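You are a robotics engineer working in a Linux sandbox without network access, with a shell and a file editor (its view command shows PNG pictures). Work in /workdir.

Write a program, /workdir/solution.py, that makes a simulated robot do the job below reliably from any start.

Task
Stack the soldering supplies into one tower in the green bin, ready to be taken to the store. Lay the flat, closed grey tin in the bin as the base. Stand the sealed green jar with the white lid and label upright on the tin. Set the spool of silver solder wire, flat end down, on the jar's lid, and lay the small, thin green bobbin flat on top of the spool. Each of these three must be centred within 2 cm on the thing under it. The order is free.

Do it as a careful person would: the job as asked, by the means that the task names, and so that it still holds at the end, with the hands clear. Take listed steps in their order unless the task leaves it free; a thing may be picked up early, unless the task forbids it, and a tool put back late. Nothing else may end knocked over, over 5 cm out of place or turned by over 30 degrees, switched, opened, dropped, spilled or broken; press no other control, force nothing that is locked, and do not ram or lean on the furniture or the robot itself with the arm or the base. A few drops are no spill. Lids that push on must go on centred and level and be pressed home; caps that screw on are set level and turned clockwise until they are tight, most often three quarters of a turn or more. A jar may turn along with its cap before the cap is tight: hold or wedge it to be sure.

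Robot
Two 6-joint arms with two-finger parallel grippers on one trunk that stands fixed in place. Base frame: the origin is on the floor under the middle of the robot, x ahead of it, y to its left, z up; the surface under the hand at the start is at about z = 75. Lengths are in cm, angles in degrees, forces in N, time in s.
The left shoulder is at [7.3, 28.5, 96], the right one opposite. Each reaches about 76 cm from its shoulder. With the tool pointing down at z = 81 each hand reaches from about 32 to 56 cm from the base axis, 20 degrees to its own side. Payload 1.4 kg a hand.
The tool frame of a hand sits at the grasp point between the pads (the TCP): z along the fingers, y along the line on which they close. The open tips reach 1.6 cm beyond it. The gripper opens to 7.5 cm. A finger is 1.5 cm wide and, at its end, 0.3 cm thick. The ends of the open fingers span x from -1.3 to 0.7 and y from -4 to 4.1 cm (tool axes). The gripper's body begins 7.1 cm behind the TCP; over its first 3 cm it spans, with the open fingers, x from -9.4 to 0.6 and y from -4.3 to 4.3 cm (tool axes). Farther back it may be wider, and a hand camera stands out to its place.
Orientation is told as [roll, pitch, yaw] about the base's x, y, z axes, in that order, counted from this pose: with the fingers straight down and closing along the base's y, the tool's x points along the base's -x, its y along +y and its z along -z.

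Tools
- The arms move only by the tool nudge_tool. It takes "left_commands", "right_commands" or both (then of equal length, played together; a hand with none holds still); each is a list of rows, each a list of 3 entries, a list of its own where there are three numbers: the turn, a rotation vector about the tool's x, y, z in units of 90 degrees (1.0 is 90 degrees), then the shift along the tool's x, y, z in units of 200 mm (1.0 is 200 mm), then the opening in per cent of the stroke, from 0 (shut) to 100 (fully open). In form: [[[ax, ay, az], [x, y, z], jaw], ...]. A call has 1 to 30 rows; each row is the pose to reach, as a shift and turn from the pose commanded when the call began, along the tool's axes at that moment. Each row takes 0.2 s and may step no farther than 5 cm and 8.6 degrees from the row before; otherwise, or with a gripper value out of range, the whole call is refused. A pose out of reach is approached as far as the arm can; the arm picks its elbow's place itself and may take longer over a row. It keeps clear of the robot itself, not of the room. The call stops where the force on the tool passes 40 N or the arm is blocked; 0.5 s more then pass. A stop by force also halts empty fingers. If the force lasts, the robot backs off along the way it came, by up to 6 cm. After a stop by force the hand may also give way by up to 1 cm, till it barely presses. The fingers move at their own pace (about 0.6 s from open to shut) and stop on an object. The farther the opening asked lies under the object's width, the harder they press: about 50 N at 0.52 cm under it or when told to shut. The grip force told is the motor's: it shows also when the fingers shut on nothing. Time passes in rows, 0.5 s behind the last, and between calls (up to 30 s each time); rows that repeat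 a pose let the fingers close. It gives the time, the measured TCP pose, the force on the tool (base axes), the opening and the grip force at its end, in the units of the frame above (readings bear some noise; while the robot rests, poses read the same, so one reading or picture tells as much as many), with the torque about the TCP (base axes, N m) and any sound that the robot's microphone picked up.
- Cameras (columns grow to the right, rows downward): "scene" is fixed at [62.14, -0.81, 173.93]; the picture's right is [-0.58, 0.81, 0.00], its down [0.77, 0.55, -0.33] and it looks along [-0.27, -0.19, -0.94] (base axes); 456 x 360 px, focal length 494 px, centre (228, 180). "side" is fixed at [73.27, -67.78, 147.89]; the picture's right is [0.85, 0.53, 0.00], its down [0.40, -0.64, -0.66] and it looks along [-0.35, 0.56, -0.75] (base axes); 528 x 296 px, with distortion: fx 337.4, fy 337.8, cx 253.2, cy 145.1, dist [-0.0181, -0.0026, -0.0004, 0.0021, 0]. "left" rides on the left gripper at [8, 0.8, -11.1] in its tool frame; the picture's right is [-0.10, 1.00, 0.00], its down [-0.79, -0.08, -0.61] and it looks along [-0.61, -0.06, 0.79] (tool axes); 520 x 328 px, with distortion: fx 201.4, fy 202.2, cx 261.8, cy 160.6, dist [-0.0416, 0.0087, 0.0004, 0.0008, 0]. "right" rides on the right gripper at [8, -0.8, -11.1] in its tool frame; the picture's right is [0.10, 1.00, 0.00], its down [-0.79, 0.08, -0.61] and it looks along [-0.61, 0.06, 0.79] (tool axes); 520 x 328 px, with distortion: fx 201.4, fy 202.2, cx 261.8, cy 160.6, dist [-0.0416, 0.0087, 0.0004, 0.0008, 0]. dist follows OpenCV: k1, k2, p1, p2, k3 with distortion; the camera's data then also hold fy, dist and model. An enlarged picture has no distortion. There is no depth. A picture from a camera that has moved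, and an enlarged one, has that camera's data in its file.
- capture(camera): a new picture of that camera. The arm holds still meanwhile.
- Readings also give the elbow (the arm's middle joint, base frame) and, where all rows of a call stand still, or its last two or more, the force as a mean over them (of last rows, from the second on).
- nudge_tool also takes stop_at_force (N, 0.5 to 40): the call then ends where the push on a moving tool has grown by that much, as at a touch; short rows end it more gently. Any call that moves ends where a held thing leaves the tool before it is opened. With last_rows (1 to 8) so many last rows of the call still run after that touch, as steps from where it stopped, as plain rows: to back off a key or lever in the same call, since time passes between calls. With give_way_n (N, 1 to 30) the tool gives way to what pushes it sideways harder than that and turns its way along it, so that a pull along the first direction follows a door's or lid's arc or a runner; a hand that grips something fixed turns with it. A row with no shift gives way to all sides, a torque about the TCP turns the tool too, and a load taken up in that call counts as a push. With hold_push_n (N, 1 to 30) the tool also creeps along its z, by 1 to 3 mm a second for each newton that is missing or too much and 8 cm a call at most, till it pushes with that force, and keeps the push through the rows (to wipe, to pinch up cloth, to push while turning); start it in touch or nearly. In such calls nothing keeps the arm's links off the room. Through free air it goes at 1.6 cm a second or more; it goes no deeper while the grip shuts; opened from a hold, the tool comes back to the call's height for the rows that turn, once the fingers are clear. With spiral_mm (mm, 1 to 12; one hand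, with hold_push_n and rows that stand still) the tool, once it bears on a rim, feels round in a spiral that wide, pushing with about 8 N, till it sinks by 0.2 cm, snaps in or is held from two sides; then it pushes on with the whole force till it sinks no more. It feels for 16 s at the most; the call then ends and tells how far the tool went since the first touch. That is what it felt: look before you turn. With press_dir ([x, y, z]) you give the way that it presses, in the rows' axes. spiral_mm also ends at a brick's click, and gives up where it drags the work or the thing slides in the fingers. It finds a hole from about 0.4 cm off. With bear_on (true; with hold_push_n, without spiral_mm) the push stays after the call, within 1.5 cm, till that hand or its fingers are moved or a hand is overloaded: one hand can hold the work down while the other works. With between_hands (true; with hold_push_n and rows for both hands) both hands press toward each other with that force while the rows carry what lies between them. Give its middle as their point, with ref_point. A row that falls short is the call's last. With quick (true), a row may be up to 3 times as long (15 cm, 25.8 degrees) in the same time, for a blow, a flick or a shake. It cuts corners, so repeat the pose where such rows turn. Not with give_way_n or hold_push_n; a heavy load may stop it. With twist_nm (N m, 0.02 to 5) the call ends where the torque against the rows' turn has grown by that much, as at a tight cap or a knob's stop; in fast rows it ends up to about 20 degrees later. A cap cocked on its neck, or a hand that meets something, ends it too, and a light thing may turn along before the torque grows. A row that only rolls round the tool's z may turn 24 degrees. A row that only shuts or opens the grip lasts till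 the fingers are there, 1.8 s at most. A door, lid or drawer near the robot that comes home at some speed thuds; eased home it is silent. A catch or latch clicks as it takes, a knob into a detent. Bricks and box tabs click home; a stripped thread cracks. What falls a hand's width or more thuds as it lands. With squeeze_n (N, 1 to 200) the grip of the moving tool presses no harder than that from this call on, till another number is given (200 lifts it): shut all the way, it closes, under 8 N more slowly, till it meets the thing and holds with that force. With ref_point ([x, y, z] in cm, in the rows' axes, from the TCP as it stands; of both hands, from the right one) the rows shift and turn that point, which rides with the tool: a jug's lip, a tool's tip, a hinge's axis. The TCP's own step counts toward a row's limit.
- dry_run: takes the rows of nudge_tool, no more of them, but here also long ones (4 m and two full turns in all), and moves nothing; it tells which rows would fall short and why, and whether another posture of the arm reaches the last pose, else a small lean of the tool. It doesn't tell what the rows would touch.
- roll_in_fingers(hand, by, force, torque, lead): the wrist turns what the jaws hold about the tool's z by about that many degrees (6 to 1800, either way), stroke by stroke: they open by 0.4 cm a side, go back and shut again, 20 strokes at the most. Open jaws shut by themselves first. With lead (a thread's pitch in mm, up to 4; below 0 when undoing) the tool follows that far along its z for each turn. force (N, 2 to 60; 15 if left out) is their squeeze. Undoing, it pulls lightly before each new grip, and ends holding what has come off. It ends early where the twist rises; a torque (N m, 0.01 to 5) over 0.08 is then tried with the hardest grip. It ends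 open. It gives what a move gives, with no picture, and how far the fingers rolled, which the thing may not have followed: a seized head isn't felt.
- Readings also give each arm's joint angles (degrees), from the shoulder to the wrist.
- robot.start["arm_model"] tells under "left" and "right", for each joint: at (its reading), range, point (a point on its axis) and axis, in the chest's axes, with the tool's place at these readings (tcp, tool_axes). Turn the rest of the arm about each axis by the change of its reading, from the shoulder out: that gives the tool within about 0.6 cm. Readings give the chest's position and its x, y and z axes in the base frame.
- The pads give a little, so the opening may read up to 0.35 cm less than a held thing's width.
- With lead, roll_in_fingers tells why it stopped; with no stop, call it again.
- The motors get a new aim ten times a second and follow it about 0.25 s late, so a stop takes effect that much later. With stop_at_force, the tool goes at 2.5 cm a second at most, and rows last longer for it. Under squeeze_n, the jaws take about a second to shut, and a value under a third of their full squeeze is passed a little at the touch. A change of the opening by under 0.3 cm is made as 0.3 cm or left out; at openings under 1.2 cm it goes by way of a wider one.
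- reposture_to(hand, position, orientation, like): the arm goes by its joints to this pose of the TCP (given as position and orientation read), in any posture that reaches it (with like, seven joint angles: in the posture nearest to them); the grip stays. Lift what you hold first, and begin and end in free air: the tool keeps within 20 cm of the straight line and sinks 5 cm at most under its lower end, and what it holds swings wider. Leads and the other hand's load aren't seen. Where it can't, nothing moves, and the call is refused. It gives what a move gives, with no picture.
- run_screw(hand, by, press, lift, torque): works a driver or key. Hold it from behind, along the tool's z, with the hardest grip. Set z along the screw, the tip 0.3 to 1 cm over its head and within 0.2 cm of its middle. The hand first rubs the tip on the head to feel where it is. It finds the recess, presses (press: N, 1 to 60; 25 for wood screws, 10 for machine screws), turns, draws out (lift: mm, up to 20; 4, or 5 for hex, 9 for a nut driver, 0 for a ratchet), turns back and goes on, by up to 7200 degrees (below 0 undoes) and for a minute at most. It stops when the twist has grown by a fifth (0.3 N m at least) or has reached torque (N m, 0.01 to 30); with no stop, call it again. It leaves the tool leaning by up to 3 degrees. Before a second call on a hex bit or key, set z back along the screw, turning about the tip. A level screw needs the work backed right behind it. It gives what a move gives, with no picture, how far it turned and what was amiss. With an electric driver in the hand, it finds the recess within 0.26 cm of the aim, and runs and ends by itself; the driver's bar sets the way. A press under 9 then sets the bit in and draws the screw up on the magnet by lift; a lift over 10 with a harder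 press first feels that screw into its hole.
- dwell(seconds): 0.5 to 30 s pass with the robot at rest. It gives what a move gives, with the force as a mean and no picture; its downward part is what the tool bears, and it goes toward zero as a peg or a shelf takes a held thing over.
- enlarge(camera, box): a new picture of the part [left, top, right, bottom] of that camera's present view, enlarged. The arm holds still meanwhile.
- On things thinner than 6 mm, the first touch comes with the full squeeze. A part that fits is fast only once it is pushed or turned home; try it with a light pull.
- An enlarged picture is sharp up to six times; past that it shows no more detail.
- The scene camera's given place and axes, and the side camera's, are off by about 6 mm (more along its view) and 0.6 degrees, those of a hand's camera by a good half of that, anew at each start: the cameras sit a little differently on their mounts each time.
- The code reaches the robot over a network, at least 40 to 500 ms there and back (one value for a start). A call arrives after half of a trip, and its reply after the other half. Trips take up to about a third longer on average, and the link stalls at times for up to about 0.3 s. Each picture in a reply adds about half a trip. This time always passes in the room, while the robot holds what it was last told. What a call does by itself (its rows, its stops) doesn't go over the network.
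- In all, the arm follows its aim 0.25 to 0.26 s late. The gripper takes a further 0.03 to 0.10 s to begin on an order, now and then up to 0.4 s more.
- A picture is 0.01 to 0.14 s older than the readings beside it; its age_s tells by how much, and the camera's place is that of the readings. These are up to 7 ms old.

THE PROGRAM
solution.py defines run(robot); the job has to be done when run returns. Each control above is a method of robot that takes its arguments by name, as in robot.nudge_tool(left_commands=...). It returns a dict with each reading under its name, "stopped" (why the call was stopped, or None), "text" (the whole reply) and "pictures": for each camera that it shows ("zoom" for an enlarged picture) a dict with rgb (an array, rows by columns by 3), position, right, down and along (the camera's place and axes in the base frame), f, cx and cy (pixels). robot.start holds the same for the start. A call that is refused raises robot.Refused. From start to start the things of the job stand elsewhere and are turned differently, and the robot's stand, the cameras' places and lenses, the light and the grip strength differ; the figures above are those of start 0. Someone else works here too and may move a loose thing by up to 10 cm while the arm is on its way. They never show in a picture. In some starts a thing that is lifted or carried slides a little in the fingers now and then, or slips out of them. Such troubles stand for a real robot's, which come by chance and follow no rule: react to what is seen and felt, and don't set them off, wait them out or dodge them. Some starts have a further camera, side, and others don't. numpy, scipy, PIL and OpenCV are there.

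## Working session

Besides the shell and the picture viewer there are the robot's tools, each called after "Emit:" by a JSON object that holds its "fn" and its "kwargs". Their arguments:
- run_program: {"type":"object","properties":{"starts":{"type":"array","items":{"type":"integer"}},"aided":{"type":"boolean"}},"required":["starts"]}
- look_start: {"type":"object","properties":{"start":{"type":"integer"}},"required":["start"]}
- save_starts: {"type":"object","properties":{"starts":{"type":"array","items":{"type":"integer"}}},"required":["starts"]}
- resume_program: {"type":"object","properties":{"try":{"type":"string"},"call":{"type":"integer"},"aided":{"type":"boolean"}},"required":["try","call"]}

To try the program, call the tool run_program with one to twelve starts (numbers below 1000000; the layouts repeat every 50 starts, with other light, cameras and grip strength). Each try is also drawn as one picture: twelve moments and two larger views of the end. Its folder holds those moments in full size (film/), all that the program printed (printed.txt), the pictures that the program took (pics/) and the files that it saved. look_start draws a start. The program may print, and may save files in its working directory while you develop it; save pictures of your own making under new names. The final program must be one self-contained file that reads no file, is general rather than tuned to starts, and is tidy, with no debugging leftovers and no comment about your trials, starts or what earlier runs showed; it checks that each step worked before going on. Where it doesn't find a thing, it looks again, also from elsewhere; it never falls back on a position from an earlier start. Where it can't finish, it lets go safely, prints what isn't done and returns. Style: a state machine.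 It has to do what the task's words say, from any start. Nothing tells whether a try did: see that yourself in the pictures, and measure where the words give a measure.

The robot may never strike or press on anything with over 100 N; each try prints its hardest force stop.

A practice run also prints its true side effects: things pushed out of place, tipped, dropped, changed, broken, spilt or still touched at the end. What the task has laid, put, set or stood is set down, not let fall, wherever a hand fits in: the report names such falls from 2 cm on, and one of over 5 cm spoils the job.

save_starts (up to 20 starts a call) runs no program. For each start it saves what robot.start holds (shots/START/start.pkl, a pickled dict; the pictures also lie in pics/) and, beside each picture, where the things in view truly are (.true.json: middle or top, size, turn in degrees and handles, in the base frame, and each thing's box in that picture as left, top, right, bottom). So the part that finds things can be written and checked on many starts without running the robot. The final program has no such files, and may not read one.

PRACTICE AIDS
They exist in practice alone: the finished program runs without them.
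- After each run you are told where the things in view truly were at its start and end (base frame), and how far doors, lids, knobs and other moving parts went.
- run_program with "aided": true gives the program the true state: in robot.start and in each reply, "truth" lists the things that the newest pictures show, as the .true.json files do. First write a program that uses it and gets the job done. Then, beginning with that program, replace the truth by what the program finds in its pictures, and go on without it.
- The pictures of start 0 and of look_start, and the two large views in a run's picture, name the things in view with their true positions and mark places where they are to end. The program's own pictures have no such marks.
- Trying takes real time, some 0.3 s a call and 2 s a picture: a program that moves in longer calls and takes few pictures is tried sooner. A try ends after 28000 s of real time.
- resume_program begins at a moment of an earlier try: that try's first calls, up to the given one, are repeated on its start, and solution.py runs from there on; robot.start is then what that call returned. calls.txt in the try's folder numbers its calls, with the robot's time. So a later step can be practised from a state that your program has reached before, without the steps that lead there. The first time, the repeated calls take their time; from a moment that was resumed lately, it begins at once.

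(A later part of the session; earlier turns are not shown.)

```bash
cd /workdir && ls && wc -l src/*.py && cat build.sh && cat src/d_arm.py src/e_plan.py
```

```text
bias.pkl
build.sh
dev.py
ed.py
edge.pkl
fixed.pkl
held.pkl
kin0.py
meas.py
mk_bias.py
mk_held.py
pics
plan0.txt
plan1.txt
replay.py
rshow.py
runs
shots
show.py
sm.sh
solution.py
src
src_v1
start0
t_bias.py
t_env.py
t_fing.py
t_fixed.py
t_hand.py
t_held.py
t_lag.py
t_obs.py
t_one.py
t_plan.py
t_prof.py
t_seq.py
t_slide.py
util.py
   139 src/a_geom.py
   250 src/b_shapes.py
   296 src/c_vision.py
    92 src/d_arm.py
   492 src/e_plan.py
   202 src/f_hand.py
   142 src/g_bench.py
   369 src/h_job.py
    56 src/x_debug.py
    22 src/x_exp2.py
    22 src/x_exp3.py
    17 src/x_exp4.py
    18 src/x_exp5.py
    30 src/x_probe.py
  2147 total
#!/bin/sh
cd /workdir
if [ "$1" = final ]; then cat src/[a-w]_*.py > solution.py; else cat src/[a-w]_*.py src/x_debug.py $1 > solution.py; fi
python3 -c "import ast;ast.parse(open('solution.py').read())" && wc -l solution.py


# ---------------------------------------------------------------------------
# The arms: kinematics and outer shape
# ---------------------------------------------------------------------------

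STROKE = 7.5
SHOULDER_OFFSET, UPPER_ARM, FOREARM, FOREARM_BEND = 2.0, 26.4, 25.22, 13.76
WRIST_LINK, WRIST_IN_TOOL = 7.4, np.array([-4.4, 0.0, -16.63])
LONGEST_STRETCH = 50.7
FINGER_TIP = np.array([[0.65, 1.6], [-0.45, 1.55]])  # its two corners: tool x, z

# Spheres that stand for a finger: tool x, distance outside its pad, tool z, radius.
FINGER_SPHERES = np.array([
    [0.45, 0.15, 1.4, 0.2], [-0.35, 0.15, 1.35, 0.2], [0.35, 0.2, 0.6, 0.3], [-1.0, 0.2, 0.6, 0.3],
    [0.3, 0.3, -0.3, 0.4], [-1.8, 0.3, -0.3, 0.4], [0.2, 0.4, -1.3, 0.5], [-1.2, 0.4, -1.3, 0.5],
    [-2.6, 0.4, -1.3, 0.5], [0.0, 0.6, -2.4, 0.75], [-1.7, 0.6, -2.4, 0.7], [-3.3, 0.6, -2.4, 0.7],
    [-0.2, 0.9, -3.7, 1.05], [-2.4, 0.9, -3.7, 1.0], [-4.6, 0.9, -3.7, 1.0], [-0.4, 1.2, -5.4, 1.4],
    [-3.0, 1.2, -5.4, 1.3], [-5.5, 1.2, -5.4, 1.3], [-7.9, 1.2, -5.6, 1.3]])
# Spheres for the gripper's body and the camera on its stalk (left hand): tool x, y, z, radius.
PALM_SPHERES = np.vstack([
    grid([-8.2, -5.7, -3.1, -0.6], [-3.1, 0, 3.1], [-8.4], [1.7]), grid([-2.4, -0.4], [-2, 0, 2], [-6.5], [1.0]),
    grid([-4.4], [0], [-12, -15, -18], [3.2]), grid([0.5, 2, 3.5, 5, 6.5], [0.6], [-12.2], [0.9]),
    [[-8.0, 0, -11, 2.0], [8.7, 0.85, -12.0, 1.8]]])
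# Spheres for the wrist's motors: outward, sideways, along the link from the wrist's middle, radius.
WRIST_SPHERES = np.vstack([grid([5.7, 8.6], [-1.3, 1.3], [-1.4, 1.4], [2.1]),
                           [[3.0, 0, -4.5, 2.6], [0, 0, -7.4, 4.2]]])
# Corners that enclose a finger (y counted from its pad) and the gripper's body.
FINGER_HULL = np.array([[0.65, 0, 1.6], [-0.6, 0, 1.6], [0.65, 0.3, 1.6], [0.62, 2.4, -5.2], [0.62, 2.4, -6.4],
                        [0.62, 0, -6.4], [-6.0, 0, -4.5], [-7.6, 0, -6.4], [-2.4, 0, -0.2]])
PALM_HULL = grid([-9.4, 0.6], [-6.2, 6.2], [-10, -6.8])


def tip_depth(lean):
    """How far the fingertips reach below the TCP."""
    lean = np.radians(np.asarray(lean))[..., None]
    return (FINGER_TIP[:, 0] * np.sin(lean) + FINGER_TIP[:, 1] * np.cos(lean)).max(-1)


class Posture:
    """The joints of an arm for a stack of tool poses."""

    def __init__(self, base, poses):
        self.poses = poses
        x, z = poses[:, :3, 0], poses[:, :3, 2]
        self.wrist = carry(poses, WRIST_IN_TOOL[None])[:, 0]
        out = unit((self.wrist - base) * [1, 1, 0])
        self.hinge = np.cross(UP, out)
        self.link = unit(z - dot(z, self.hinge)[:, None] * self.hinge)
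        self.knuckle = np.cross(self.link, self.hinge)
        self.cuff = self.wrist - WRIST_LINK * self.link
        self.base, self.shoulder = base, base + SHOULDER_OFFSET * out
        span = self.cuff - self.shoulder
        self.stretch = np.linalg.norm(span, axis=1)

        def corner(a, b, opposite):
            return np.degrees(np.arccos(np.clip((a * a + b * b - opposite ** 2) / (2 * a * b), -1, 1)))

        def pitch(v):
            return np.degrees(np.arctan2(dot(v, out), v[:, 2]))

        lift = pitch(span) - corner(UPPER_ARM, self.stretch, FOREARM)
        bend = 180 - corner(UPPER_ARM, FOREARM, self.stretch) + FOREARM_BEND
        nod = wrap(pitch(self.link) - lift - bend)
        swing = np.degrees(np.arcsin(np.clip(dot(z, self.hinge), -1, 1)))
        self.roll = np.degrees(np.arctan2(dot(np.cross(x, -self.knuckle), z), dot(x, -self.knuckle)))
        lift_rad = np.radians(lift)[:, None]
        self.elbow = self.shoulder + UPPER_ARM * (np.sin(lift_rad) * out + np.cos(lift_rad) * UP)
        self.spare_angle = np.min([lift + 40, 118 - lift, 170 - bend, 88 - abs(nod), 80 - abs(swing),
                                   118 - abs(self.roll)], axis=0)

    @property
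    def spare(self):
        """How far inside its reach the arm is (about cm; below zero it cannot get there)."""
        return np.minimum(LONGEST_STRETCH - self.stretch, (self.spare_angle - 3) / 4)

    def spheres(self, side, opening):
        """Centres (poses x spheres x 3) and radii; the fingers' spheres come first."""
        finger = FINGER_SPHERES + [0, opening / 2, 0, 0]
        hand = np.vstack([finger, finger * [1, -1, 1, 1], PALM_SPHERES * [1, side, 1, 1]])
        wrist = carry(frame(self.knuckle, self.hinge, self.link, self.wrist), WRIST_SPHERES[:, :3])
        part = np.linspace(0, 0.8, 5)[:, None]
        links = [a[:, None] + part * (b - a)[:, None] for a, b in ((self.elbow, self.cuff), (self.elbow, self.shoulder))]
        centres = np.concatenate([carry(self.poses, hand[:, :3]), wrist, links[0], links[1][:, 1:4]], axis=1)
        return centres, np.r_[hand[:, 3], WRIST_SPHERES[:, 3], 7.0, 7.0, 6.2, 5.4, 4.6, 4.5, 4.5, 4.5]

    def jacobian(self):
        """Shift and turn of the first tool pose for a turn of each joint."""
        tcp = self.poses[0, :3, 3]
        axes = np.array([UP, self.hinge[0], self.hinge[0], self.hinge[0], self.knuckle[0], self.poses[0, :3, 2]])
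        points = np.array([self.base, self.shoulder[0], self.elbow[0], self.cuff[0], self.wrist[0], self.wrist[0]])
        return np.hstack([np.cross(axes, tcp - points), axes]).T


# ---------------------------------------------------------------------------
# Planning
# ---------------------------------------------------------------------------

SHELF_SETBACK, SHELF_HEIGHTS, BENCH_DEPTH, PLATFORM_FRONT = 40.3, (101.8, 105.3), 68.0, 15.5
LEANS = np.array([-10, 0, 8, 15, 20, 25, 30, 34, 38, 41, 44, 47, 50])
BIN_PLAY = 3.6  # the bin may stay this far from where it stood
RAKE_RUN_UP = 1.3  # the fingertips come down this far beside an edge that they are to push
EASY, EXTRA_MOVE = 7.0, 3.0  # costs: of a move that needs no second thought, and of making one move more
SPOT_WEIGHTS = np.array([1, 1, 1, 0.15, 0.3, 0.3])


class Furniture:
    """The shelf over the back of the bench, the wall behind it, and the robot's own platform and mast."""

    def __init__(self, front):
        self.front = front
        self.solids = [Box([front + SHELF_SETBACK, -150, SHELF_HEIGHTS[0]], [200, 150, SHELF_HEIGHTS[1]]),
                       Box([front + SHELF_SETBACK + 7, -150, SHELF_HEIGHTS[1]], [200, 150, 120]),
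                       Box([front + BENCH_DEPTH, -150, 0], [200, 150, 150]),
                       Box([-9, -44.5, 78], [PLATFORM_FRONT, 44.5, 86.5]), Box([-10, -5, 80], [1, 5, 170])]


class Purpose(enum.Enum):
    STACK = "set it on the tower"
    RELAY = "put it down at a better place"
    RAKE = "push it to where it can be gripped"
    SLIDE = "slide it along the bench"


@dataclasses.dataclass
class Move:
    """A hand takes a thing, which lies at `origin`, at one spot and leaves it, at `target`, at another."""

    cost: float
    purpose: Purpose
    hand: object
    shape: Shape
    take: np.ndarray
    leave: np.ndarray
    origin: np.ndarray
    target: np.ndarray


def cheapest(moves):
    return min((move for move in moves if move and np.isfinite(move.cost)), key=lambda move: move.cost, default=None)


def displaced(spots, shift):
    return spots + np.concatenate([shift, np.zeros_like(shift)], -1)


def opening_for(shape):
    return min(STROKE, shape.width + 2.2)


def tower_z(level):
    return BENCH_Z + BIN.floor + sum(shape.height for shape in TOWER[:level])


def lift_over(shape, foot_z):
    """How far a hand must rise from a thing to be clear of it, and to bring it over the bin's rim."""
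    over_rim = BENCH_Z + BIN.height + 1.5 - foot_z if foot_z > BENCH_Z + 0.2 else 0.0
    return max(shape.height - shape.tip + 1.0, over_rim)


def gap_to(body, centres, radii):
    """Least distance from each row of spheres to a body (no more than 6 cm is told)."""
    offsets = centres - body.place
    near = (offsets[..., 2] - radii < body.shape.height + 8.5) & (
        np.hypot(offsets[..., 0], offsets[..., 1]) - radii < body.shape.radius + 6)
    points = offsets[near] @ body.pose[:3, :3]
    gaps = np.full(near.shape, 20.0)
    gaps[near] = np.min([solid.distance(points) for solid in body.shape.solids], axis=0)
    return np.minimum((gaps - radii).min(-1), 6.0)


def grip_spots(hand, shape, poses, turns=np.arange(-105, 106, 15)):
    """Spots at which a thing can be gripped (its poses x ways to hold it x yaws), and a cost for each way."""
    places = poses[:, :3, 3]
    if shape is TIN:
        ways, yaws = grid(LEANS, [0, 1.5, 3.0]), yaw_of(poses)[:, None] + [0, 180]
    else:
        ways, yaws = grid(LEANS, [0]), hand.bearing(places)[:, None] + np.asarray(turns)
    lean, offset = ways[:, 0, None], ways[:, 1, None]
    ahead = offset + (0.3 if shape.tip > 1 else 0.1 + 0.85 * np.sin(np.radians(lean)))
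    tcp = places[:, None, None] - ahead[..., None] * heading(yaws[:, None])
    tcp = tcp + (shape.tip + tip_depth(lean))[..., None] * UP
    return spots_at(tcp, yaws[:, None], lean), (offset / 2) ** 2


def pushed(body, contacts, shifts):
    """Where a flat thing gets to when it is pushed at each contact by each shift: steps x pushes poses."""
    yaw, arm = np.full(len(contacts), yaw_of(body.pose)), local(body.pose, contacts)
    track = []
    for part in np.arange(1, 5) / 4:
        lever = arm[:, :1] * heading(yaw) + arm[:, 1:2] * heading(yaw + 90)
        yaw = yaw + np.degrees(np.cross(lever, shifts / 4)[:, 2] / (body.shape.radius ** 2 + dot(arm, arm)))
        lever = arm[:, :1] * heading(yaw) + arm[:, 1:2] * heading(yaw + 90)
        track.append(upright(contacts + part * shifts - lever, yaw))
    return np.array(track)


class Layout:
    """The bench as it is, or as it would be, and what the hands can do in it."""

    def __init__(self, hands, furniture, things):
        self.hands, self.furniture, self.things = hands, furniture, things

    def without(self, *shapes):
        return Layout(self.hands, self.furniture, {s: b for s, b in self.things.items() if s not in shapes})

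    def after(self, shape, target):
        """The layout once a thing has gone to a target, with all that is in it."""
        motion = target @ inverse(self.things[shape].pose)
        changed = {s: Body(s, motion @ b.pose, b.doubt) for s, b in self.things.items()
                   if s is shape or (shape is BIN and self.in_bin(b.place))}
        return Layout(self.hands, self.furniture, self.things | changed)

    def in_bin(self, place):
        return BIN in self.things and (abs(local(self.things[BIN].pose, place)[:2]) < BIN.inner).all()

    def under(self, place):
        """The things that bear one standing at a place."""
        return [s for s, b in self.things.items() if s in TOWER and b.place[2] + s.height < place[2] + 0.5
                and gap_to(b, np.array([[*place[:2], b.middle[2]]]), 0.0) < 0.5]

    def over(self, shape):
        """The things that stand on one, the topmost first."""
        above = [s for s, b in self.things.items() if s in TOWER and shape in self.under(b.place)]
        return sorted(above, key=lambda s: -self.things[s].place[2])

    def room_round(self, shape, poses):
        """Distance from a thing at each pose to the nearest other thing."""
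        centres = carry(poses, shape.spheres[:, :3])
        gaps = [gap_to(body, centres, shape.spheres[:, 3]) for body in self.without(shape).things.values()]
        return np.min([np.full(centres.shape[:-2], 6.0)] + gaps, axis=0)

    def slack(self, hand, spots, opening, touching=()):
        """What each spot has to spare (cm) in reach and in distance from everything about."""
        poses = tool_pose(spots)
        slack = 1.5 * Posture(hand.base, poses).spare
        within = slack > -1
        if not within.any():
            return slack
        centres, radii = Posture(hand.base, poses[within]).spheres(hand.side, opening)
        rest = slice(2 * len(FINGER_SPHERES), None)
        radii[rest] += 0.4
        gaps = [slack[within], 2 * (centres[:, rest, 2] - radii[rest] - BENCH_Z).min(1)]
        gaps += [(solid.distance(centres[:, rest]) - radii[rest]).min(1) - 0.3 for solid in self.furniture.solids]
        for shape, body in self.things.items():
            part = rest if shape in touching else slice(None)
            gaps.append(gap_to(body, centres[:, part], radii[part]) + (0.6 if shape in touching else -0.15))
        slack[within] = np.min(gaps, axis=0)
        return slack

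    def strain(self, hand, spots, shifts, opening, touching=()):
        """The cost of using each spot at all the given shifts from it; endless where one is not possible."""
        slack = np.full(len(spots), 9.0)
        for shift in shifts:
            alive = slack > 0
            slack[alive] = np.minimum(slack[alive], self.slack(hand, displaced(spots, shift)[alive], opening, touching))
        roll = Posture(hand.base, tool_pose(spots)).roll
        cost = ((spots[:, 4] - 20) / 22) ** 2 + (roll / 65) ** 2 + 1.5 * np.maximum(2.0 - slack, 0) ** 2
        for spot in hand.bad_spots:
            cost += 5 * np.exp(-((wrap(spots - spot) * SPOT_WEIGHTS) ** 2).sum(1) / 25)
        return np.where(slack > 0, cost + (0.4 if hand.parked else 0.0), np.inf)

    # -- taking and leaving ---------------------------------------------------

    def grip_strain(self, hand, shape, spots, place):
        lift = lift_over(shape, place[2])
        shifts = [part * lift * UP for part in ((0, 1, 0.5) if lift > 3 else (0, 1))]
        return self.without(shape).strain(hand, spots, shifts, opening_for(shape), self.under(place))

    def grips(self, hand, shape, poses, **options):
        """For each pose of a thing and each way to hold it: the best spot's cost, and that spot."""
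        spots, cost = grip_spots(hand, shape, poses, **options)
        cost = cost + self.grip_strain(hand, shape, spots.reshape(-1, 6), poses[0, :3, 3]).reshape(spots.shape[:3])
        return cost.min(2), np.take_along_axis(spots, cost.argmin(2)[..., None, None], 2)[:, :, 0]

    def transfer(self, purpose, shape, targets, extra, **options):
        """The best way to take a thing from where it is to one of the targets, each of which has an extra cost."""
< truncated lines 336-395 >
...ER[level], targets, later - min(later, default=0))

    def site_cost(self, level):
        if level:
            return self.building_cost(self.things[TOWER[level - 1]].place[None], level)[0]
        return self.without(*TOWER).leaving_costs(0).min()

    def bin_shift(self, level, home):
        """Where to slide the bin so that the tower is within easy reach; None if it is well where it is."""
        best_cost, best = self.site_cost(level) - (12 if level else 7), None
        pose = self.things[BIN].pose
        for pull, aside in [(3.0, 0), (2.6, 1.5), (2.6, -1.5), *grid([6, 9, 12, 15], [0, 3, -3])]:
            shift = np.array([-pull, aside, 0.0])
            cost = 0.25 * np.linalg.norm(shift) + (5 if np.linalg.norm(pose[:3, 3] + shift - home) > BIN_PLAY else 0)
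            if cost < best_cost and pose[0, 3] - pull - 12 > self.furniture.front and self.without(*TOWER).slide(shift):
                cost += 1.5 * len(self.in_bins_way(shift)) + self.after(BIN, shifted(pose, shift)).site_cost(level)
                if cost < best_cost:
                    best_cost, best = cost, shift
        return best

    def in_bins_way(self, shift):
        track = np.array([shifted(self.things[BIN].pose, part * shift) for part in (0.25, 0.5, 0.75, 1)])
        centres = carry(track, BIN.spheres[:, :3])
        return [s for s in TOWER if s in self.things and not self.in_bin(self.things[s].place)
                and gap_to(self.things[s], centres, BIN.spheres[:, 3]).min() < 1.0]

    def slide(self, shift):
        """The best way to slide the bin by one of its long walls."""
        pose, opening = self.things[BIN].pose, opening_for(BIN)
        x, y, turn, lean = grid([-7.8, -6.5, -4, 0, 4, 6.5, 7.8], [-7.5, 7.5], [0, 180], np.arange(0, 61, 4)).T
        spots = spots_at(carry(pose, np.column_stack([x, y, BIN.tip + tip_depth(lean)])), yaw_of(pose) + turn, lean)
        target, lift, moves = shifted(pose, shift), lift_over(BIN, BENCH_Z) * UP, []
        for hand in self.hands:
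            cost = sum(self.after(BIN, shifted(pose, way)).strain(hand, spots, [way, way + lift], opening, [BIN])
                       for way in (0 * shift, shift / 2, shift))
            centres, radii = Posture(hand.base, tool_pose(spots)).spheres(hand.side, opening)
            cost[gap_to(self.things[BIN], centres, radii) < 0.5] = np.inf
            take = spots[cost.argmin()]
            moves.append(Move(cost.min(), Purpose.SLIDE, hand, BIN, take, displaced(take, shift), pose, target))
        return cheapest(moves)

    # -- moves that only prepare another --------------------------------------

    def free_places(self, shape, later=None):
        """Places on the bench, away from the bin and out of the way of a later move."""
        places = grid(np.arange(max(self.furniture.front + shape.radius + 3, 28), 58, 4), np.arange(-36, 37, 4), [BENCH_Z])
        for middle in [self.things[BIN].place] + ([later.origin[:3, 3], later.target[:3, 3]] if later else []):
            places = places[(abs(places - middle)[:, :2] > [shape.radius + 14, shape.radius + 11]).any(1)]
        if later:
            centres, radii = Posture(later.hand.base, tool_pose([later.take, later.leave])).spheres(later.hand.side, STROKE)
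            gaps = cdist(places + shape.height / 2 * UP, centres.reshape(-1, 3)) - np.tile(radii, 2)
            places = places[gaps.min(1) > shape.radius + 3.5]
        return places

    def put_away(self, move):
        """The move, changed so that the load goes onto the nearest free part of the bench; or None."""
        places = self.free_places(move.shape)
        poses = upright(places, move.hand.bearing(places))
        cost = np.linalg.norm(places - move.hand.pose[:3, 3], axis=1) + 3 * (6 - self.room_round(move.shape, poses)) ** 2
        for target in poses[np.argsort(cost)[:40]]:
            leave = spots_at(target[:3, 3], yaw_of(target), move.leave[4])
            other = dataclasses.replace(move, purpose=Purpose.RELAY, leave=leave, target=target)
            if self.leaving_spot(other) is not None:
                return other
        return None

    def relay(self, shape, later=None, onward=None):
        """The best way to put a thing on a free part of the bench; `onward` holds its leaving costs, if known."""
        here, site, places = self.things[shape].place, self.things[BIN].place, self.free_places(shape, later)
        if onward is None:
            onward = np.array([[0.3 * np.linalg.norm(site - hand.base)] for hand in self.hands])
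            onward -= onward.min()
        builder, onward = min(zip(self.hands, onward), key=lambda pair: pair[1].min())
        turns = [-50, -25, 0, 25, 50] if shape is TIN else [0]
        poses = upright(places[:, None], builder.bearing(places)[:, None] + turns).reshape(-1, 4, 4)
        room, places = self.room_round(shape, poses), poses[:, :3, 3]
        way, reach = np.linalg.norm(places - here, axis=1), np.hypot(*(places - builder.base).T[:2])
        cost = 0.06 * way + 0.3 * (6 - room) ** 2 + 0.3 * np.maximum(abs(reach - 48) - 10, 0)
        some = [i for i in np.argsort(cost) if room[i] > 2 and way[i] > 3][:40 * len(turns)]
        if not some:
            return None
        onward = (self.grips(builder, shape, poses[some], turns=[-30, 0, 30])[0] + onward).min(1)
        return self.transfer(Purpose.RELAY, shape, poses[some], cost[some] + onward, turns=[-40, 0, 40])

    def ease(self, shape, poses):
        """The most slack that any grip has on a thing at each pose, up to what is ample."""
        best = []
        for hand in self.hands:
            spots = grip_spots(hand, shape, poses)[0][:, 4::6]
            slack = self.without(shape).slack(hand, spots.reshape(-1, 6), opening_for(shape))
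            best.append(slack.reshape(len(poses), -1).max(1))
        return np.minimum(np.max(best, axis=0), 3.5)

    def rake(self):
        """The best way to push or hook the tin, with shut fingers, toward where it can be gripped."""
        tin = self.things[TIN]
        rim = np.vstack([grid([-3.8, -2, 0, 2, 3.8], [s * 2.75], [0], [s * 90], [-25, 0, 25], [2.5, 5, 8])
                         for s in (-1, 1)]
                        + [grid([s * 5], [-1.4, 1.4], [0], [90 - s * 90], [-25, 0, 25], [2.5, 5, 8]) for s in (-1, 1)])
        contacts, outward = carry(tin.pose, rim[:, :3]), yaw_of(tin.pose) + rim[:, 3]
        ways, lengths = -heading(outward + rim[:, 4]), rim[:, 5:]
        track = pushed(tin, contacts, ways * lengths)
        room, room_now = self.room_round(TIN, track).min(0), self.room_round(TIN, tin.pose[None])[0]
        slant = abs(wrap(yaw_of(track[-1]) - yaw_of(tin.pose)) - rim[:, 4])
        ease, ends = self.ease(TIN, track[-1]), track[-1, :, :3, 3]
        gain = ease - self.ease(TIN, tin.pose[None])
        usable = (room > min(1.0, room_now)) & (slant < 36) & (gain > 0.7) & (ends[:, 0] > self.furniture.front + 8)
        usable &= (ease > 1.5) | (ends[:, 0] < tin.place[0] + 0.3)
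        stances = np.vstack([grid([-30, 0, 30], [10, 25, 40], [0])]
                            + [grid(side * np.array([70, 90, 105]), [0], -side * np.array([40, 52, 60, 65]))
                               for side in (-1, 1)])
        i, k = grid(np.flatnonzero(usable), range(len(stances))).astype(int).T
        shifts, moves = (ways * (lengths + RAKE_RUN_UP))[i], []
        for hand in self.hands if usable.any() else []:
            tips = (contacts - RAKE_RUN_UP * ways)[i] + 0.6 * UP
            spots = spots_at(tips, hand.bearing(tin.place) + stances[k, 0], stances[k, 1], stances[k, 2])
            spots[:, :3] -= FINGER_TIP[0, 1] * tool_pose(spots)[:, :3, 2]
            cost = self.strain(hand, spots, [0 * UP, 2.5 * UP, shifts / 2, shifts], 0.0, [TIN])
            cost += (0.25 * lengths[:, 0] + (slant / 25) ** 2 - 1.2 * gain)[i] + (spots[:, 5] / 55) ** 4
            n = cost.argmin()
            moves.append(Move(cost[n], Purpose.RAKE, hand, TIN, spots[n], displaced(spots[n], shifts[n]),
                              tin.pose, track[-1, i[n]]))
        return cheapest(moves)

    def prepare_site(self, level, home):
        """The next step in bringing the bin within reach, if that is needed."""
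        shift = self.bin_shift(level, home)
        if shift is None:
            return None
        blockers = self.in_bins_way(shift)
        move = None if blockers else self.slide(shift)
        if not move and not blockers:
            blockers = [s for s in TOWER[level:] if s in self.things and self.without(s).slide(shift)]
        return move or cheapest(self.relay(s, self.without(*TOWER).slide(shift)) for s in blockers)

    def fetch(self, level):
        """The best way to take the thing of a level: straight to the tower, or else to a better place first."""
        direct = self.stack(level)
        if direct and direct.cost < EASY:
            return direct
        onward = self.leaving_costs(level) - min(self.targets(level)[1], default=0) + EXTRA_MOVE
        return cheapest([direct, self.relay(TOWER[level], onward=onward)])

    def next_move(self, level):
        """What to do next toward setting down the thing of a level; None if nothing helps."""
        clutter = [s for below in TOWER[:level + 1] for s in self.over(below) if s in TOWER[level + 1:]]
        if clutter:
            return self.relay(clutter[0])
        best = self.fetch(level)
        if best and best.cost < EASY:
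            return best
        helpers = [self.rake()] if TOWER[level] is TIN else []
        for other in (s for s in TOWER[level + 1:] if s in self.things):
            freed = self.without(other).fetch(level)
            if freed and (not best or freed.cost + EXTRA_MOVE < best.cost):
                helpers.append(self.relay(other, freed))
        options = [best]
        for move in filter(None, helpers):
            then = self.after(move.shape, move.target).fetch(level)
            cost = EXTRA_MOVE + 0.3 * max(move.cost, 0) + 0.2 * move.shape.weight + (then.cost if then else 50)
            options.append(dataclasses.replace(move, cost=cost))
        return cheapest(options)

    # -- ways through the air -------------------------------------------------

    def flight_slack(self, hand, spots):
        """Slack at each spot with the load and the other arm counted in, and the height of the lowest part."""
        poses = tool_pose(spots)
        layout = self.without(hand.load)
        slack = layout.slack(hand, spots, hand.opening)
        centres, radii = Posture(hand.base, poses).spheres(hand.side, hand.opening)
        lowest = (centres[..., 2] - radii).min(1)
        if hand.load:
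            load = carry(poses @ hand.grip, hand.load.spheres[:, :3])
            slack = np.minimum(slack, layout.room_round(hand.load, poses @ hand.grip))
            lowest = np.minimum(lowest, (load[..., 2] - hand.load.spheres[:, 3]).min(1))
        other = next(h for h in self.hands if h is not hand)
        parts, sizes = other.spheres()
        big, bigger = radii > 1.35, sizes > 1.35
        apart = cdist(centres[:, big].reshape(-1, 3), parts[bigger]) - sizes[bigger]
        apart = (apart.min(1).reshape(len(spots), -1) - radii[big]).min(1) - 2.5
        return np.min([slack, apart, lowest - BENCH_Z], axis=0), lowest

    def route(self, hand, goal):
        """Spots that lead a hand to a goal, well clear of everything and, where it can be, above it; or None."""
        start = spot_of(hand.pose)
        nodes = [start, goal]
        for end in (start, goal):
            away = -heading(np.array([end[3], hand.bearing(end[:3])]))
            nodes += [displaced(end, lift * UP) for lift in (2, 4, 6, 9, 12, 15)]
            nodes += [displaced(end, lift * UP + back * way)
                      for lift, back, way in itertools.product([0, 3, 6, 9, 13], [5, 11], away)]
        random = np.random.default_rng(0)
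        between = start + random.uniform(0, 1, (160, 1)) * (goal - start)
        between += random.normal(0, 1, between.shape) * [7, 7, 0, 20, 8, 0] - [3, 0, 0, 0, 0, 0]
        between[:, 2] = random.uniform(83, 97, len(between))
        nodes = np.vstack([nodes, between])
        slack, _ = self.flight_slack(hand, nodes)
        start_slack, goal_slack = slack[:2]
        nodes = nodes[(slack > 0.3) | (np.arange(len(nodes)) < 2)][:110]
        length = cdist(nodes * SPOT_WEIGHTS, nodes * SPOT_WEIGHTS) + 1e-3

        def toll(slack, lowest):
            return 1 + 0.8 * np.maximum(3 - slack, 0) ** 2 + 0.5 * np.clip(BENCH_Z + 8 - lowest, 0, 3)

        def true_cost(i, j):
            spots = np.linspace(nodes[i], nodes[j], int(length[i, j] / 0.8) + 2)
            slack, lowest = self.flight_slack(hand, spots)
            from_start, from_goal = cdist(nodes[:2] * SPOT_WEIGHTS, spots * SPOT_WEIGHTS)
            least = np.minimum(start_slack + 0.15 * from_start, goal_slack + 0.15 * from_goal) - 0.5
            return np.inf if (slack < np.minimum(least, 0.3)).any() else 3 + length[i, j] * toll(slack, lowest).mean()

        node_toll = np.minimum(toll(*self.flight_slack(hand, nodes)), 4)
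        cost = 3 + length * (0.8 + 0.25 * (node_toll[:, None] + node_toll))
        checked = np.zeros(cost.shape, bool)
        for _ in range(700):
            total, before = dijkstra(cost, indices=1, return_predecessors=True)
            if not np.isfinite(total[0]):
                break
            path = [0]
            while path[-1] != 1:
                path.append(before[path[-1]])
            fresh = [(i, j) for i, j in zip(path, path[1:]) if not checked[i, j]]
            if not fresh:
                return nodes[path[1:]]
            for i, j in fresh:
                cost[i, j] = cost[j, i] = true_cost(i, j)
                checked[i, j] = checked[j, i] = True
            cost[~checked] *= 1.003
        return None

    def vantage(self, hand, spot, lift):
        """A spot about so far above another and, if need be, behind it, from which its hand can look there."""
        lift = max(lift, BENCH_Z + JAR.height + 2.0 - (spot[2] - tip_depth(spot[4])))
        more, back, lean = grid([-3, 0, 2, 4], [1, 4, 7, 10, 14, 18], [0, -8, -16, 8]).T
        places = spot[:3] + (lift + more[:, None]) * UP - back[:, None] * heading(hand.bearing(spot[:3]))
        spots = spots_at(places, spot[3], spot[4] + lean, spot[5])
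        slack, lowest = self.flight_slack(hand, spots)
        cost = 0.3 * back + 0.3 * abs(more) + 0.15 * abs(lean) + np.maximum(3 - slack, 0) ** 2
        return spots[(cost + 1.2 * np.maximum(BENCH_Z + JAR.height + 1.5 - lowest, 0)).argmin()]

    def way_out(self, hand):
        """A spot near a hand, mostly above it, at which it has more room."""
        spot = spot_of(hand.pose)
        lift, back = grid([-1.5, 0.1, 2, 4], [0, 3]).T
        spots = displaced(spot, lift[:, None] * UP - back[:, None] * heading(hand.bearing(spot[:3])))
        slack, _ = self.flight_slack(hand, spots)
        return spots[(np.minimum(slack, 3) - 0.1 * abs(lift - 2) - 0.4 * back).argmax()]
```

```bash
cd /workdir && cat src/f_hand.py src/g_bench.py
```

```text
# ---------------------------------------------------------------------------
# Driving a hand
# ---------------------------------------------------------------------------

TOOL_AT_ZERO = np.diag([-1.0, 1.0, -1.0])
MOST_ROWS, MOST_TURN = 30, 6.5
SQUEEZE = 40.0
JOINT_STIFFNESS = np.array([8000, 8000, 8000, 1000, 1000, 1000])  # N cm per radian
JOINT_FRICTION = np.radians([0.2, 0.75, 0.55, 0.4, 0.35, 0.3])  # how far each joint trails for it
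BIAS_SPREAD = np.diag(np.r_[np.radians([0.6, 0.6, 1.0, 2.0, 2.0, 2.0]), 0.8, 0.8, 0.8] ** 2)


class Trouble(Exception):
    """A step did not go as it should have."""


class Hand:
    """One arm. `read` is the tool's pose by the motors, `aim` the commanded one, `pose` where it truly is."""

    def __init__(self, robot, name):
        self.robot, self.name = robot, name
        self.side = 1 if name == "left" else -1
        chest = np.array(robot.start["chest position"])
        self.stand = chest + np.array(robot.start["arm_model"][name]["point"][0]) * [1, 1, 0]
        self.bias = np.zeros(9)  # errors of the six joints' readings, and a shift of the whole arm
        self.bias_spread = BIAS_SPREAD
        self.mount = None  # the camera's pose on the tool
        self.checked_at = None  # the pose read when a picture last confirmed the bias
        self.load, self.grip = None, None  # what it holds, and that thing's pose in the tool's frame
        self.parked = False
        self.adrift = False  # whether the robot may count its rows from another command than `aim`
        self.bad_spots = []  # where it has met with trouble
        self.take_readings(robot.start)
        self.aim, self.jaw = self.read, STROKE

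    def take_readings(self, reply):
        self.read = np.eye(4)
        turn = Rotation.from_euler("xyz", reply[f"{self.name}_orientation"], degrees=True)
        self.read[:3] = np.column_stack([turn.as_matrix() @ TOOL_AT_ZERO, reply[f"{self.name}_position"]])
        self.opening = reply[f"{self.name}_width"]

    @property
    def holding(self):
        return self.load is not None and self.load.width - 1.5 < self.opening < self.load.width + 0.8

    def bearing(self, places):
        way = places - self.base
        return np.degrees(np.arctan2(way[..., 1], way[..., 0]))

    def spheres(self):
        centres, radii = Posture(self.base, self.pose[None]).spheres(self.side, self.opening)
        return centres[0], radii

    # -- where it truly is ----------------------------------------------------

    def jacobian(self, read):
        return Posture(self.stand, read[None]).jacobian()

    def effect_of_bias(self, read):
        return np.hstack([self.jacobian(read), np.eye(6, 3)])

    @property
    def base(self):
        return self.stand + self.bias[6:]

    @property
    def pose(self):
        return twisted(self.read, self.effect_of_bias(self.read) @ self.bias)

    def reading_for(self, pose):
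        read = pose
        for _ in range(3):
            read = twisted(pose, -self.effect_of_bias(read) @ self.bias)
        return read

    @property
    def doubt(self):
        """How far off `pose` may be, in cm and in degrees."""
        if self.checked_at is None:
            return 0.6, 4.0
        way, turn = gap_between(self.checked_at, self.read)
        return min(0.15 + 0.01 * way + 0.006 * turn, 0.6), min(0.4 + 0.02 * way + 0.02 * turn, 2.0)

    def correct(self, twist):
        """Explains an error seen in the pose by the likeliest change of the bias."""
        effect = self.effect_of_bias(self.read)
        gain = self.bias_spread @ effect.T @ np.linalg.inv(effect @ self.bias_spread @ effect.T)
        self.bias += gain @ twist
        self.bias_spread = (np.eye(9) - gain @ effect) @ self.bias_spread + 0.1 * BIAS_SPREAD
        self.checked_at = self.read

    # -- moving ---------------------------------------------------------------

    def play(self, aims, pace, **options):
        """Commands the poses one after the other, with as many rows between them as the pace asks for."""
        path = [self.aim]
        for aim in aims:
            start, (way, turn) = path[-1], gap_between(path[-1], aim)
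            count = int(max(way / (1.3 * pace), turn / (1.25 * MOST_TURN))) + 1
            path += [twisted(start, (k + 1) / count * twist_between(start, aim)) for k in range(count)]
        for first in range(1, len(path), MOST_ROWS):
            some = path[first:first + MOST_ROWS]
            steps = inverse(self.aim) @ np.array(some)
            turns = Rotation.from_matrix(steps[:, :3, :3]).as_rotvec(degrees=True)
            rows = [[(turn / 90).tolist(), (step[:3, 3] / 20).tolist(), 100 * self.jaw / STROKE]
                    for turn, step in zip(turns, steps)]
            reply = self.robot.nudge_tool(**{f"{self.name}_commands": rows}, **options)
            self.take_readings(reply)
            self.aim = self.read if reply["stopped"] else some[-1]
            self.adrift |= "out of reach" in reply["text"]
            if reply["stopped"]:
                self.bad_spots.append(spot_of(self.pose))
                raise Trouble(f"the {self.name} arm {reply['stopped']}")
            if self.load and not self.holding:
                raise Trouble(f"the {self.load.name} has left the fingers")

    def sag(self, jacobian):
        """How far the load's weight holds each joint back."""
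        return jacobian[2] * (self.load.weight if self.load else 0.0) / JOINT_STIFFNESS

    def leads(self, reads):
        """How far the command must be ahead at each of these readings, for the load and the joints' friction."""
        jacobian = self.jacobian(self.read)
        drag = np.linalg.pinv(jacobian) @ twist_between(self.read, self.aim) - self.sag(jacobian)
        for before, read in zip([self.read, *reads], reads):
            jacobian = self.jacobian(read)
            drag = drag + 2 * np.linalg.pinv(jacobian) @ twist_between(before, read)
            drag = np.clip(drag, -JOINT_FRICTION, JOINT_FRICTION)
            yield jacobian @ (self.sag(jacobian) + drag)

    def readings_along(self, spots, pace):
        corners = np.vstack([spot_of(self.pose), spots])
        legs = np.diff(corners, axis=0)
        rows = np.maximum(np.linalg.norm(legs[:, :3], axis=1) / pace, np.linalg.norm(legs[:, 3:], axis=1) / MOST_TURN)
        marks = np.r_[0, np.cumsum(np.ceil(rows + 1e-6))]
        times = np.unique(np.r_[0.3, np.arange(1, marks[-1] + 1), marks[-1] - 0.3])
        path = tool_pose(np.column_stack([np.interp(times, marks, column) for column in corners.T]))
        return [self.reading_for(pose) for pose in path]

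    def follow(self, spots, pace):
        """Goes through the spots in free air, at so many cm a row."""
        self.parked = False
        reads = self.readings_along(spots, pace)
        self.play([twisted(read, lead) for read, lead in zip(reads, self.leads(reads))], pace)
        way, turn = gap_between(reads[-1], self.read)
        if self.adrift or way > 1.6 or turn > 4:
            self.aim, self.adrift = twisted(self.aim, twist_between(reads[-1], self.read)), False

    def go_on(self, spot, pace):
        """Goes on the same way as last, with the lead that the command has proved to need."""
        lead = twist_between(self.read, self.aim)
        self.play([twisted(read, lead) for read in self.readings_along(spot, pace)], pace)

    def shift(self, shift, pace=1.0):
        self.follow(displaced(spot_of(self.pose), shift), pace)

    def bear_down(self, spot):
        """Hands the load's weight over to what is under it; tells how far above the spot the hand comes to rest."""
        jacobian = self.jacobian(self.read)
        aim = twisted(shifted(self.aim, spot[:3] - self.pose[:3, 3]), -jacobian @ self.sag(jacobian))
        for depth in (0.5, 0.9, 1.3, 1.8):
            self.play([shifted(aim, -depth * UP)], 0.35)
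            above = self.pose[2, 3] - spot[2]
            if above + depth + 0.2 * self.load.weight > 0.45:
                break
        return above

    def set_jaws(self, opening):
        self.jaw = opening
        self.play([self.aim], 1.0, squeeze_n=SQUEEZE)

    # -- its camera -----------------------------------------------------------

    def view(self, tint):
        """A new picture, placed in the tool's frame."""
        view = View(self.robot.capture(camera=self.name)["pictures"][self.name], tint)
        view.pose = inverse(self.read) @ view.pose if self.mount is None else self.mount
        if self.mount is None:
            fingers = view.fit(FINGERS, np.eye(4), (0.6, 0.6, 0.6, 0.35, 0.35, 0.35))
            if fingers.match > 0.7:
                view.pose = self.mount = inverse(fingers.pose) @ view.pose
        for side in (-1, 1):
            view.blank((FINGER_HULL + [0, self.opening / 2, 0]) * [1, side, 1], 2)
        view.blank(PALM_HULL, 4)
        return view

    def examine_load(self, view):
        """Finds in such a picture how the load now sits in the fingers."""
        pads = np.array([0, 0, 0.8])
        down = -self.pose[2, :3] * [1, 0, 1]
        best = view.fit(self.load, self.grip, (0.15, 0.1, 0.15, 1.5, 1.5, 1.5), slack=0.2, hinge=pads)
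        match, closeness = max(best.match + 0.1, 0.7), best.closeness + 0.05
        for sunk, tilt in grid([0, 0.6, 1.2], [0, -12, 12]) if match < 0.98 else []:
            start = nudged(np.r_[sunk * down, 0, np.radians(tilt), 0], pads) @ self.grip
            body = view.fit(self.load, start, (0.5, 0.1, 0.5, 1.5, 8, 1.5), slack=0.4, hinge=pads)
            if body.confirmed and body.match > match and body.closeness > closeness:
                best, closeness = body, body.closeness
        if best.confirmed:
            self.grip = best.pose
        return best


# ---------------------------------------------------------------------------
# Keeping track of the things
# ---------------------------------------------------------------------------

SEARCH_AREA = np.array([[15.0, -55.0], [88.0, 70.0]])
STRAY = 12.0  # how far from its known place a thing is looked for at once


def front_edge_votes(view, xs):
    """How much of a line at each x looks like the bench's front edge, where its warm white meets the floor's grey."""
    points = grid(xs, np.arange(-60, 60), [BENCH_Z]).reshape(len(xs), -1, 3)
    usable, warmth = 1.0, 0.0
    for side in (-1, 1):
        pixels = view.project(points + [0.6 * side, 0, 0])
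        usable = usable * view.sample(view.clear * view.features["pale"], pixels)
        warmth = warmth + side * np.log(view.sample(view.rgb, pixels) + 0.05) @ [1, 0, -1]
    return np.convolve(((usable > 0.9) * ramp(warmth, 0.02, 0.07)).sum(1), np.ones(3) / 3, "same")


class Bench(Layout):
    """The layout as far as the pictures have shown it."""

    edge_xs = np.arange(12.0, 36, 0.25)

    def __init__(self, hands):
        super().__init__(hands, Furniture(PLATFORM_FRONT), {})
        self.edge_votes = np.zeros(len(self.edge_xs))

    def find_furniture(self, views):
        """Places the bench by its front edge in the fixed cameras' pictures, and marks in them what the shelf hides."""
        self.edge_votes += sum(front_edge_votes(view, self.edge_xs) for view in views)
        if self.edge_votes.max() > np.median(self.edge_votes) + 8:
            self.furniture = Furniture(self.edge_xs[self.edge_votes.argmax()])
            shelf = self.furniture.front + np.array([SHELF_SETBACK, BENCH_DEPTH])
            for view, y in itertools.product(views, range(-80, 80, 10)):
                view.blank(grid(shelf, [y, y + 10], SHELF_HEIGHTS), 1)

    def rest_height(self, shape, place):
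        """The height at which a thing seen at about this place must be standing."""
        heights = [BENCH_Z + (BIN.floor if shape in TOWER and self.in_bin(place) else 0.0)]
        heights += [self.things[s].place[2] + s.height for s in self.under(place + UP) if s is not shape]
        return max(heights) if shape in TOWER else BENCH_Z

    def search(self, view, shape, doubt, others):
        """The most convincing sight of a shape round its known place, on the bench or on the tower; or None."""
        known = self.things.get(shape)
        found = view.candidates(shape, BENCH_Z, *(known.place[:2] + [[-STRAY], [STRAY]] if known else SEARCH_AREA), 3)
        for below in self.without(shape, BIN, TRAY).things.values():
            if shape in TOWER and self.in_bin(below.place):
                found += view.candidates(shape, below.place[2] + below.shape.height, *below.place[:2] + [[-3], [3]], 1)
        best, least = None, 0.33
        for score, pose in found:
            body = view.fit(shape, pose, doubt, others, 1.6 * shape.search[0])
            merit = body.match * view.colour_match(body) * np.sqrt(score) * ramp(body.shown, 0.1, 0.6)
            taken = any(other.shape is not shape and other.shape in TOWER and shape in TOWER and other.match > 0.6
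                        and body.place[2] < other.place[2] + other.shape.height - 0.7
                        and other.hides(view.eye, view.eye + 3 * (body.middle - view.eye)[None])[0] for other in others)
            if body.match > 0.62 and merit > least and not taken:
                best, least = body, merit
        return best

    def sight(self, view, camera_doubt, pivot, seek, extra):
        """The things as this picture shows them: each looked for where it is known to be, then round about."""
        shift, turn = camera_doubt
        seen = {}
        for shape, known in self.things.items():
            off = np.hypot(shift, np.radians(turn) * np.linalg.norm(known.place - pivot))
            aside = np.hypot(off, known.doubt)
            doubt = (aside, aside, off, turn, turn, turn + 30 * known.doubt / shape.radius)
            seen[shape] = view.fit(shape, known.pose, doubt, [*self.things.values(), *extra], min(1.3 * aside, 1.5))
        for shape in [BIN, TRAY, *TOWER]:
            body = seen.get(shape)
            if body and self.over(shape):
                body.match *= body.match > 0.8  # the little that shows of a covered thing is easily mistaken
                continue
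            if (body and body.match > 0.72) or not (shape in seek or (body and body.shown > 0.4)):
                continue
            others = [b if b.match > 0.6 else self.things[s] for s, b in seen.items()] + list(extra)
            found = self.search(view, shape, (0.5, 0.5, max(shift, 0.3 * turn), turn, turn, 8), others)
            if found and (not body or found.match > body.match + 0.08):
                seen[shape] = found
        return seen

    def observe(self, view, camera_doubt, pivot, seek=(), riding=()):
        """Brings the known places up to date from a picture; `riding` are bodies that move with the camera.

        Returns how each thing looked, and the twist about the pivot by which the camera's pose was off.
        """
        shift, turn = camera_doubt
        total = np.zeros(6)
        twist = view.rough_turn(self.things.values(), pivot, 2.2 * turn) if turn > 1.5 else total
        for _ in range(3):
            total = total + twist
            for rider in [view, *riding]:
                rider.pose = nudged(twist, pivot) @ rider.pose
            seen = self.sight(view, (shift, min(turn, 1.5)), pivot, seek, riding)
            bodies = sorted((b for b in seen.values() if b.confirmed), key=lambda b: (b.shape is not BIN, b.place[2]))
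            twist, changes, doubts = self.reconcile(bodies, camera_doubt, pivot, total)
            if (abs(twist / TWIST_UNITS) < [0.7, 0.7, 0.7, 1.2, 1.2, 1.2]).all():
                break
        for body, change, doubt in zip(bodies, changes, doubts):
            shape, pose = body.shape, twisted(body.pose, change)
            yaw = wrap(yaw_of(pose), shape.period or 360)
            pose = upright([*pose[:2, 3], self.rest_height(shape, pose[:3, 3])], yaw)
            if shape is BIN and BIN in self.things:
                self.things = self.after(BIN, pose).things
            self.things[shape] = Body(shape, pose, doubt)
        return seen, total + twist

    def reconcile(self, bodies, camera_doubt, pivot, camera_moved):
        """Shares out the differences between seen and known poses among the camera and the things.

        All things stand upright at known heights; one that seems far from its place is taken to have moved.
        """
        count = len(bodies)
        expected, spread = np.zeros((count + 1, 6)), np.zeros((count + 1, 6))
        expected[0], spread[0] = -camera_moved, np.repeat(camera_doubt, 3) * TWIST_UNITS
        links = np.zeros((count, 6, count + 1, 6))
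        for i, body in enumerate(bodies, 1):
            shape, place = body.shape, body.place
            known = self.things.get(shape) or Body(shape, body.pose, 10.0)
            expected[i] = [*(known.place - place)[:2], self.rest_height(shape, place) - place[2],
                           *np.cross(body.pose[:3, 2], UP)[:2], np.radians(shape.turn_to(body.pose, known.pose))]
            spread[i] = [known.doubt, known.doubt, 0.05, 0.005, 0.005, known.doubt / shape.radius]
            links[i - 1, :, i], links[i - 1, :, 0] = np.eye(6), -np.eye(6)
            links[i - 1, :3, 0, 3:] = np.cross(np.eye(3), place - pivot)
        links = links.reshape(count, 6, -1) if count else []
        variance, belief = spread ** 2, np.ones(count)
        for _ in range(5):
            weight, pull = np.diag(1 / variance.ravel()), (expected / variance).ravel()
            for body, link, share in zip(bodies, links, belief):
                weight += share * link.T @ body.weight @ link
                pull += share * link.T @ body.pull
            covariance = np.linalg.inv(weight)
            solution = (covariance @ pull).reshape(-1, 6)
            misses = [link @ solution.ravel() for link in links]
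            belief = [1 / (1 + miss @ body.weight @ miss / 8) for body, miss in zip(bodies, misses)]
            variance[1:] = spread[1:] ** 2 + (solution - expected)[1:] ** 2 * [0.5, 0.5, 0, 0, 0, 0.5]
        doubts = np.sqrt(np.diag(covariance).reshape(-1, 6)[1:, :2].mean(1))
        return solution[0], solution[1:], np.clip(doubts + 0.05, 0.15, 1.2)
```

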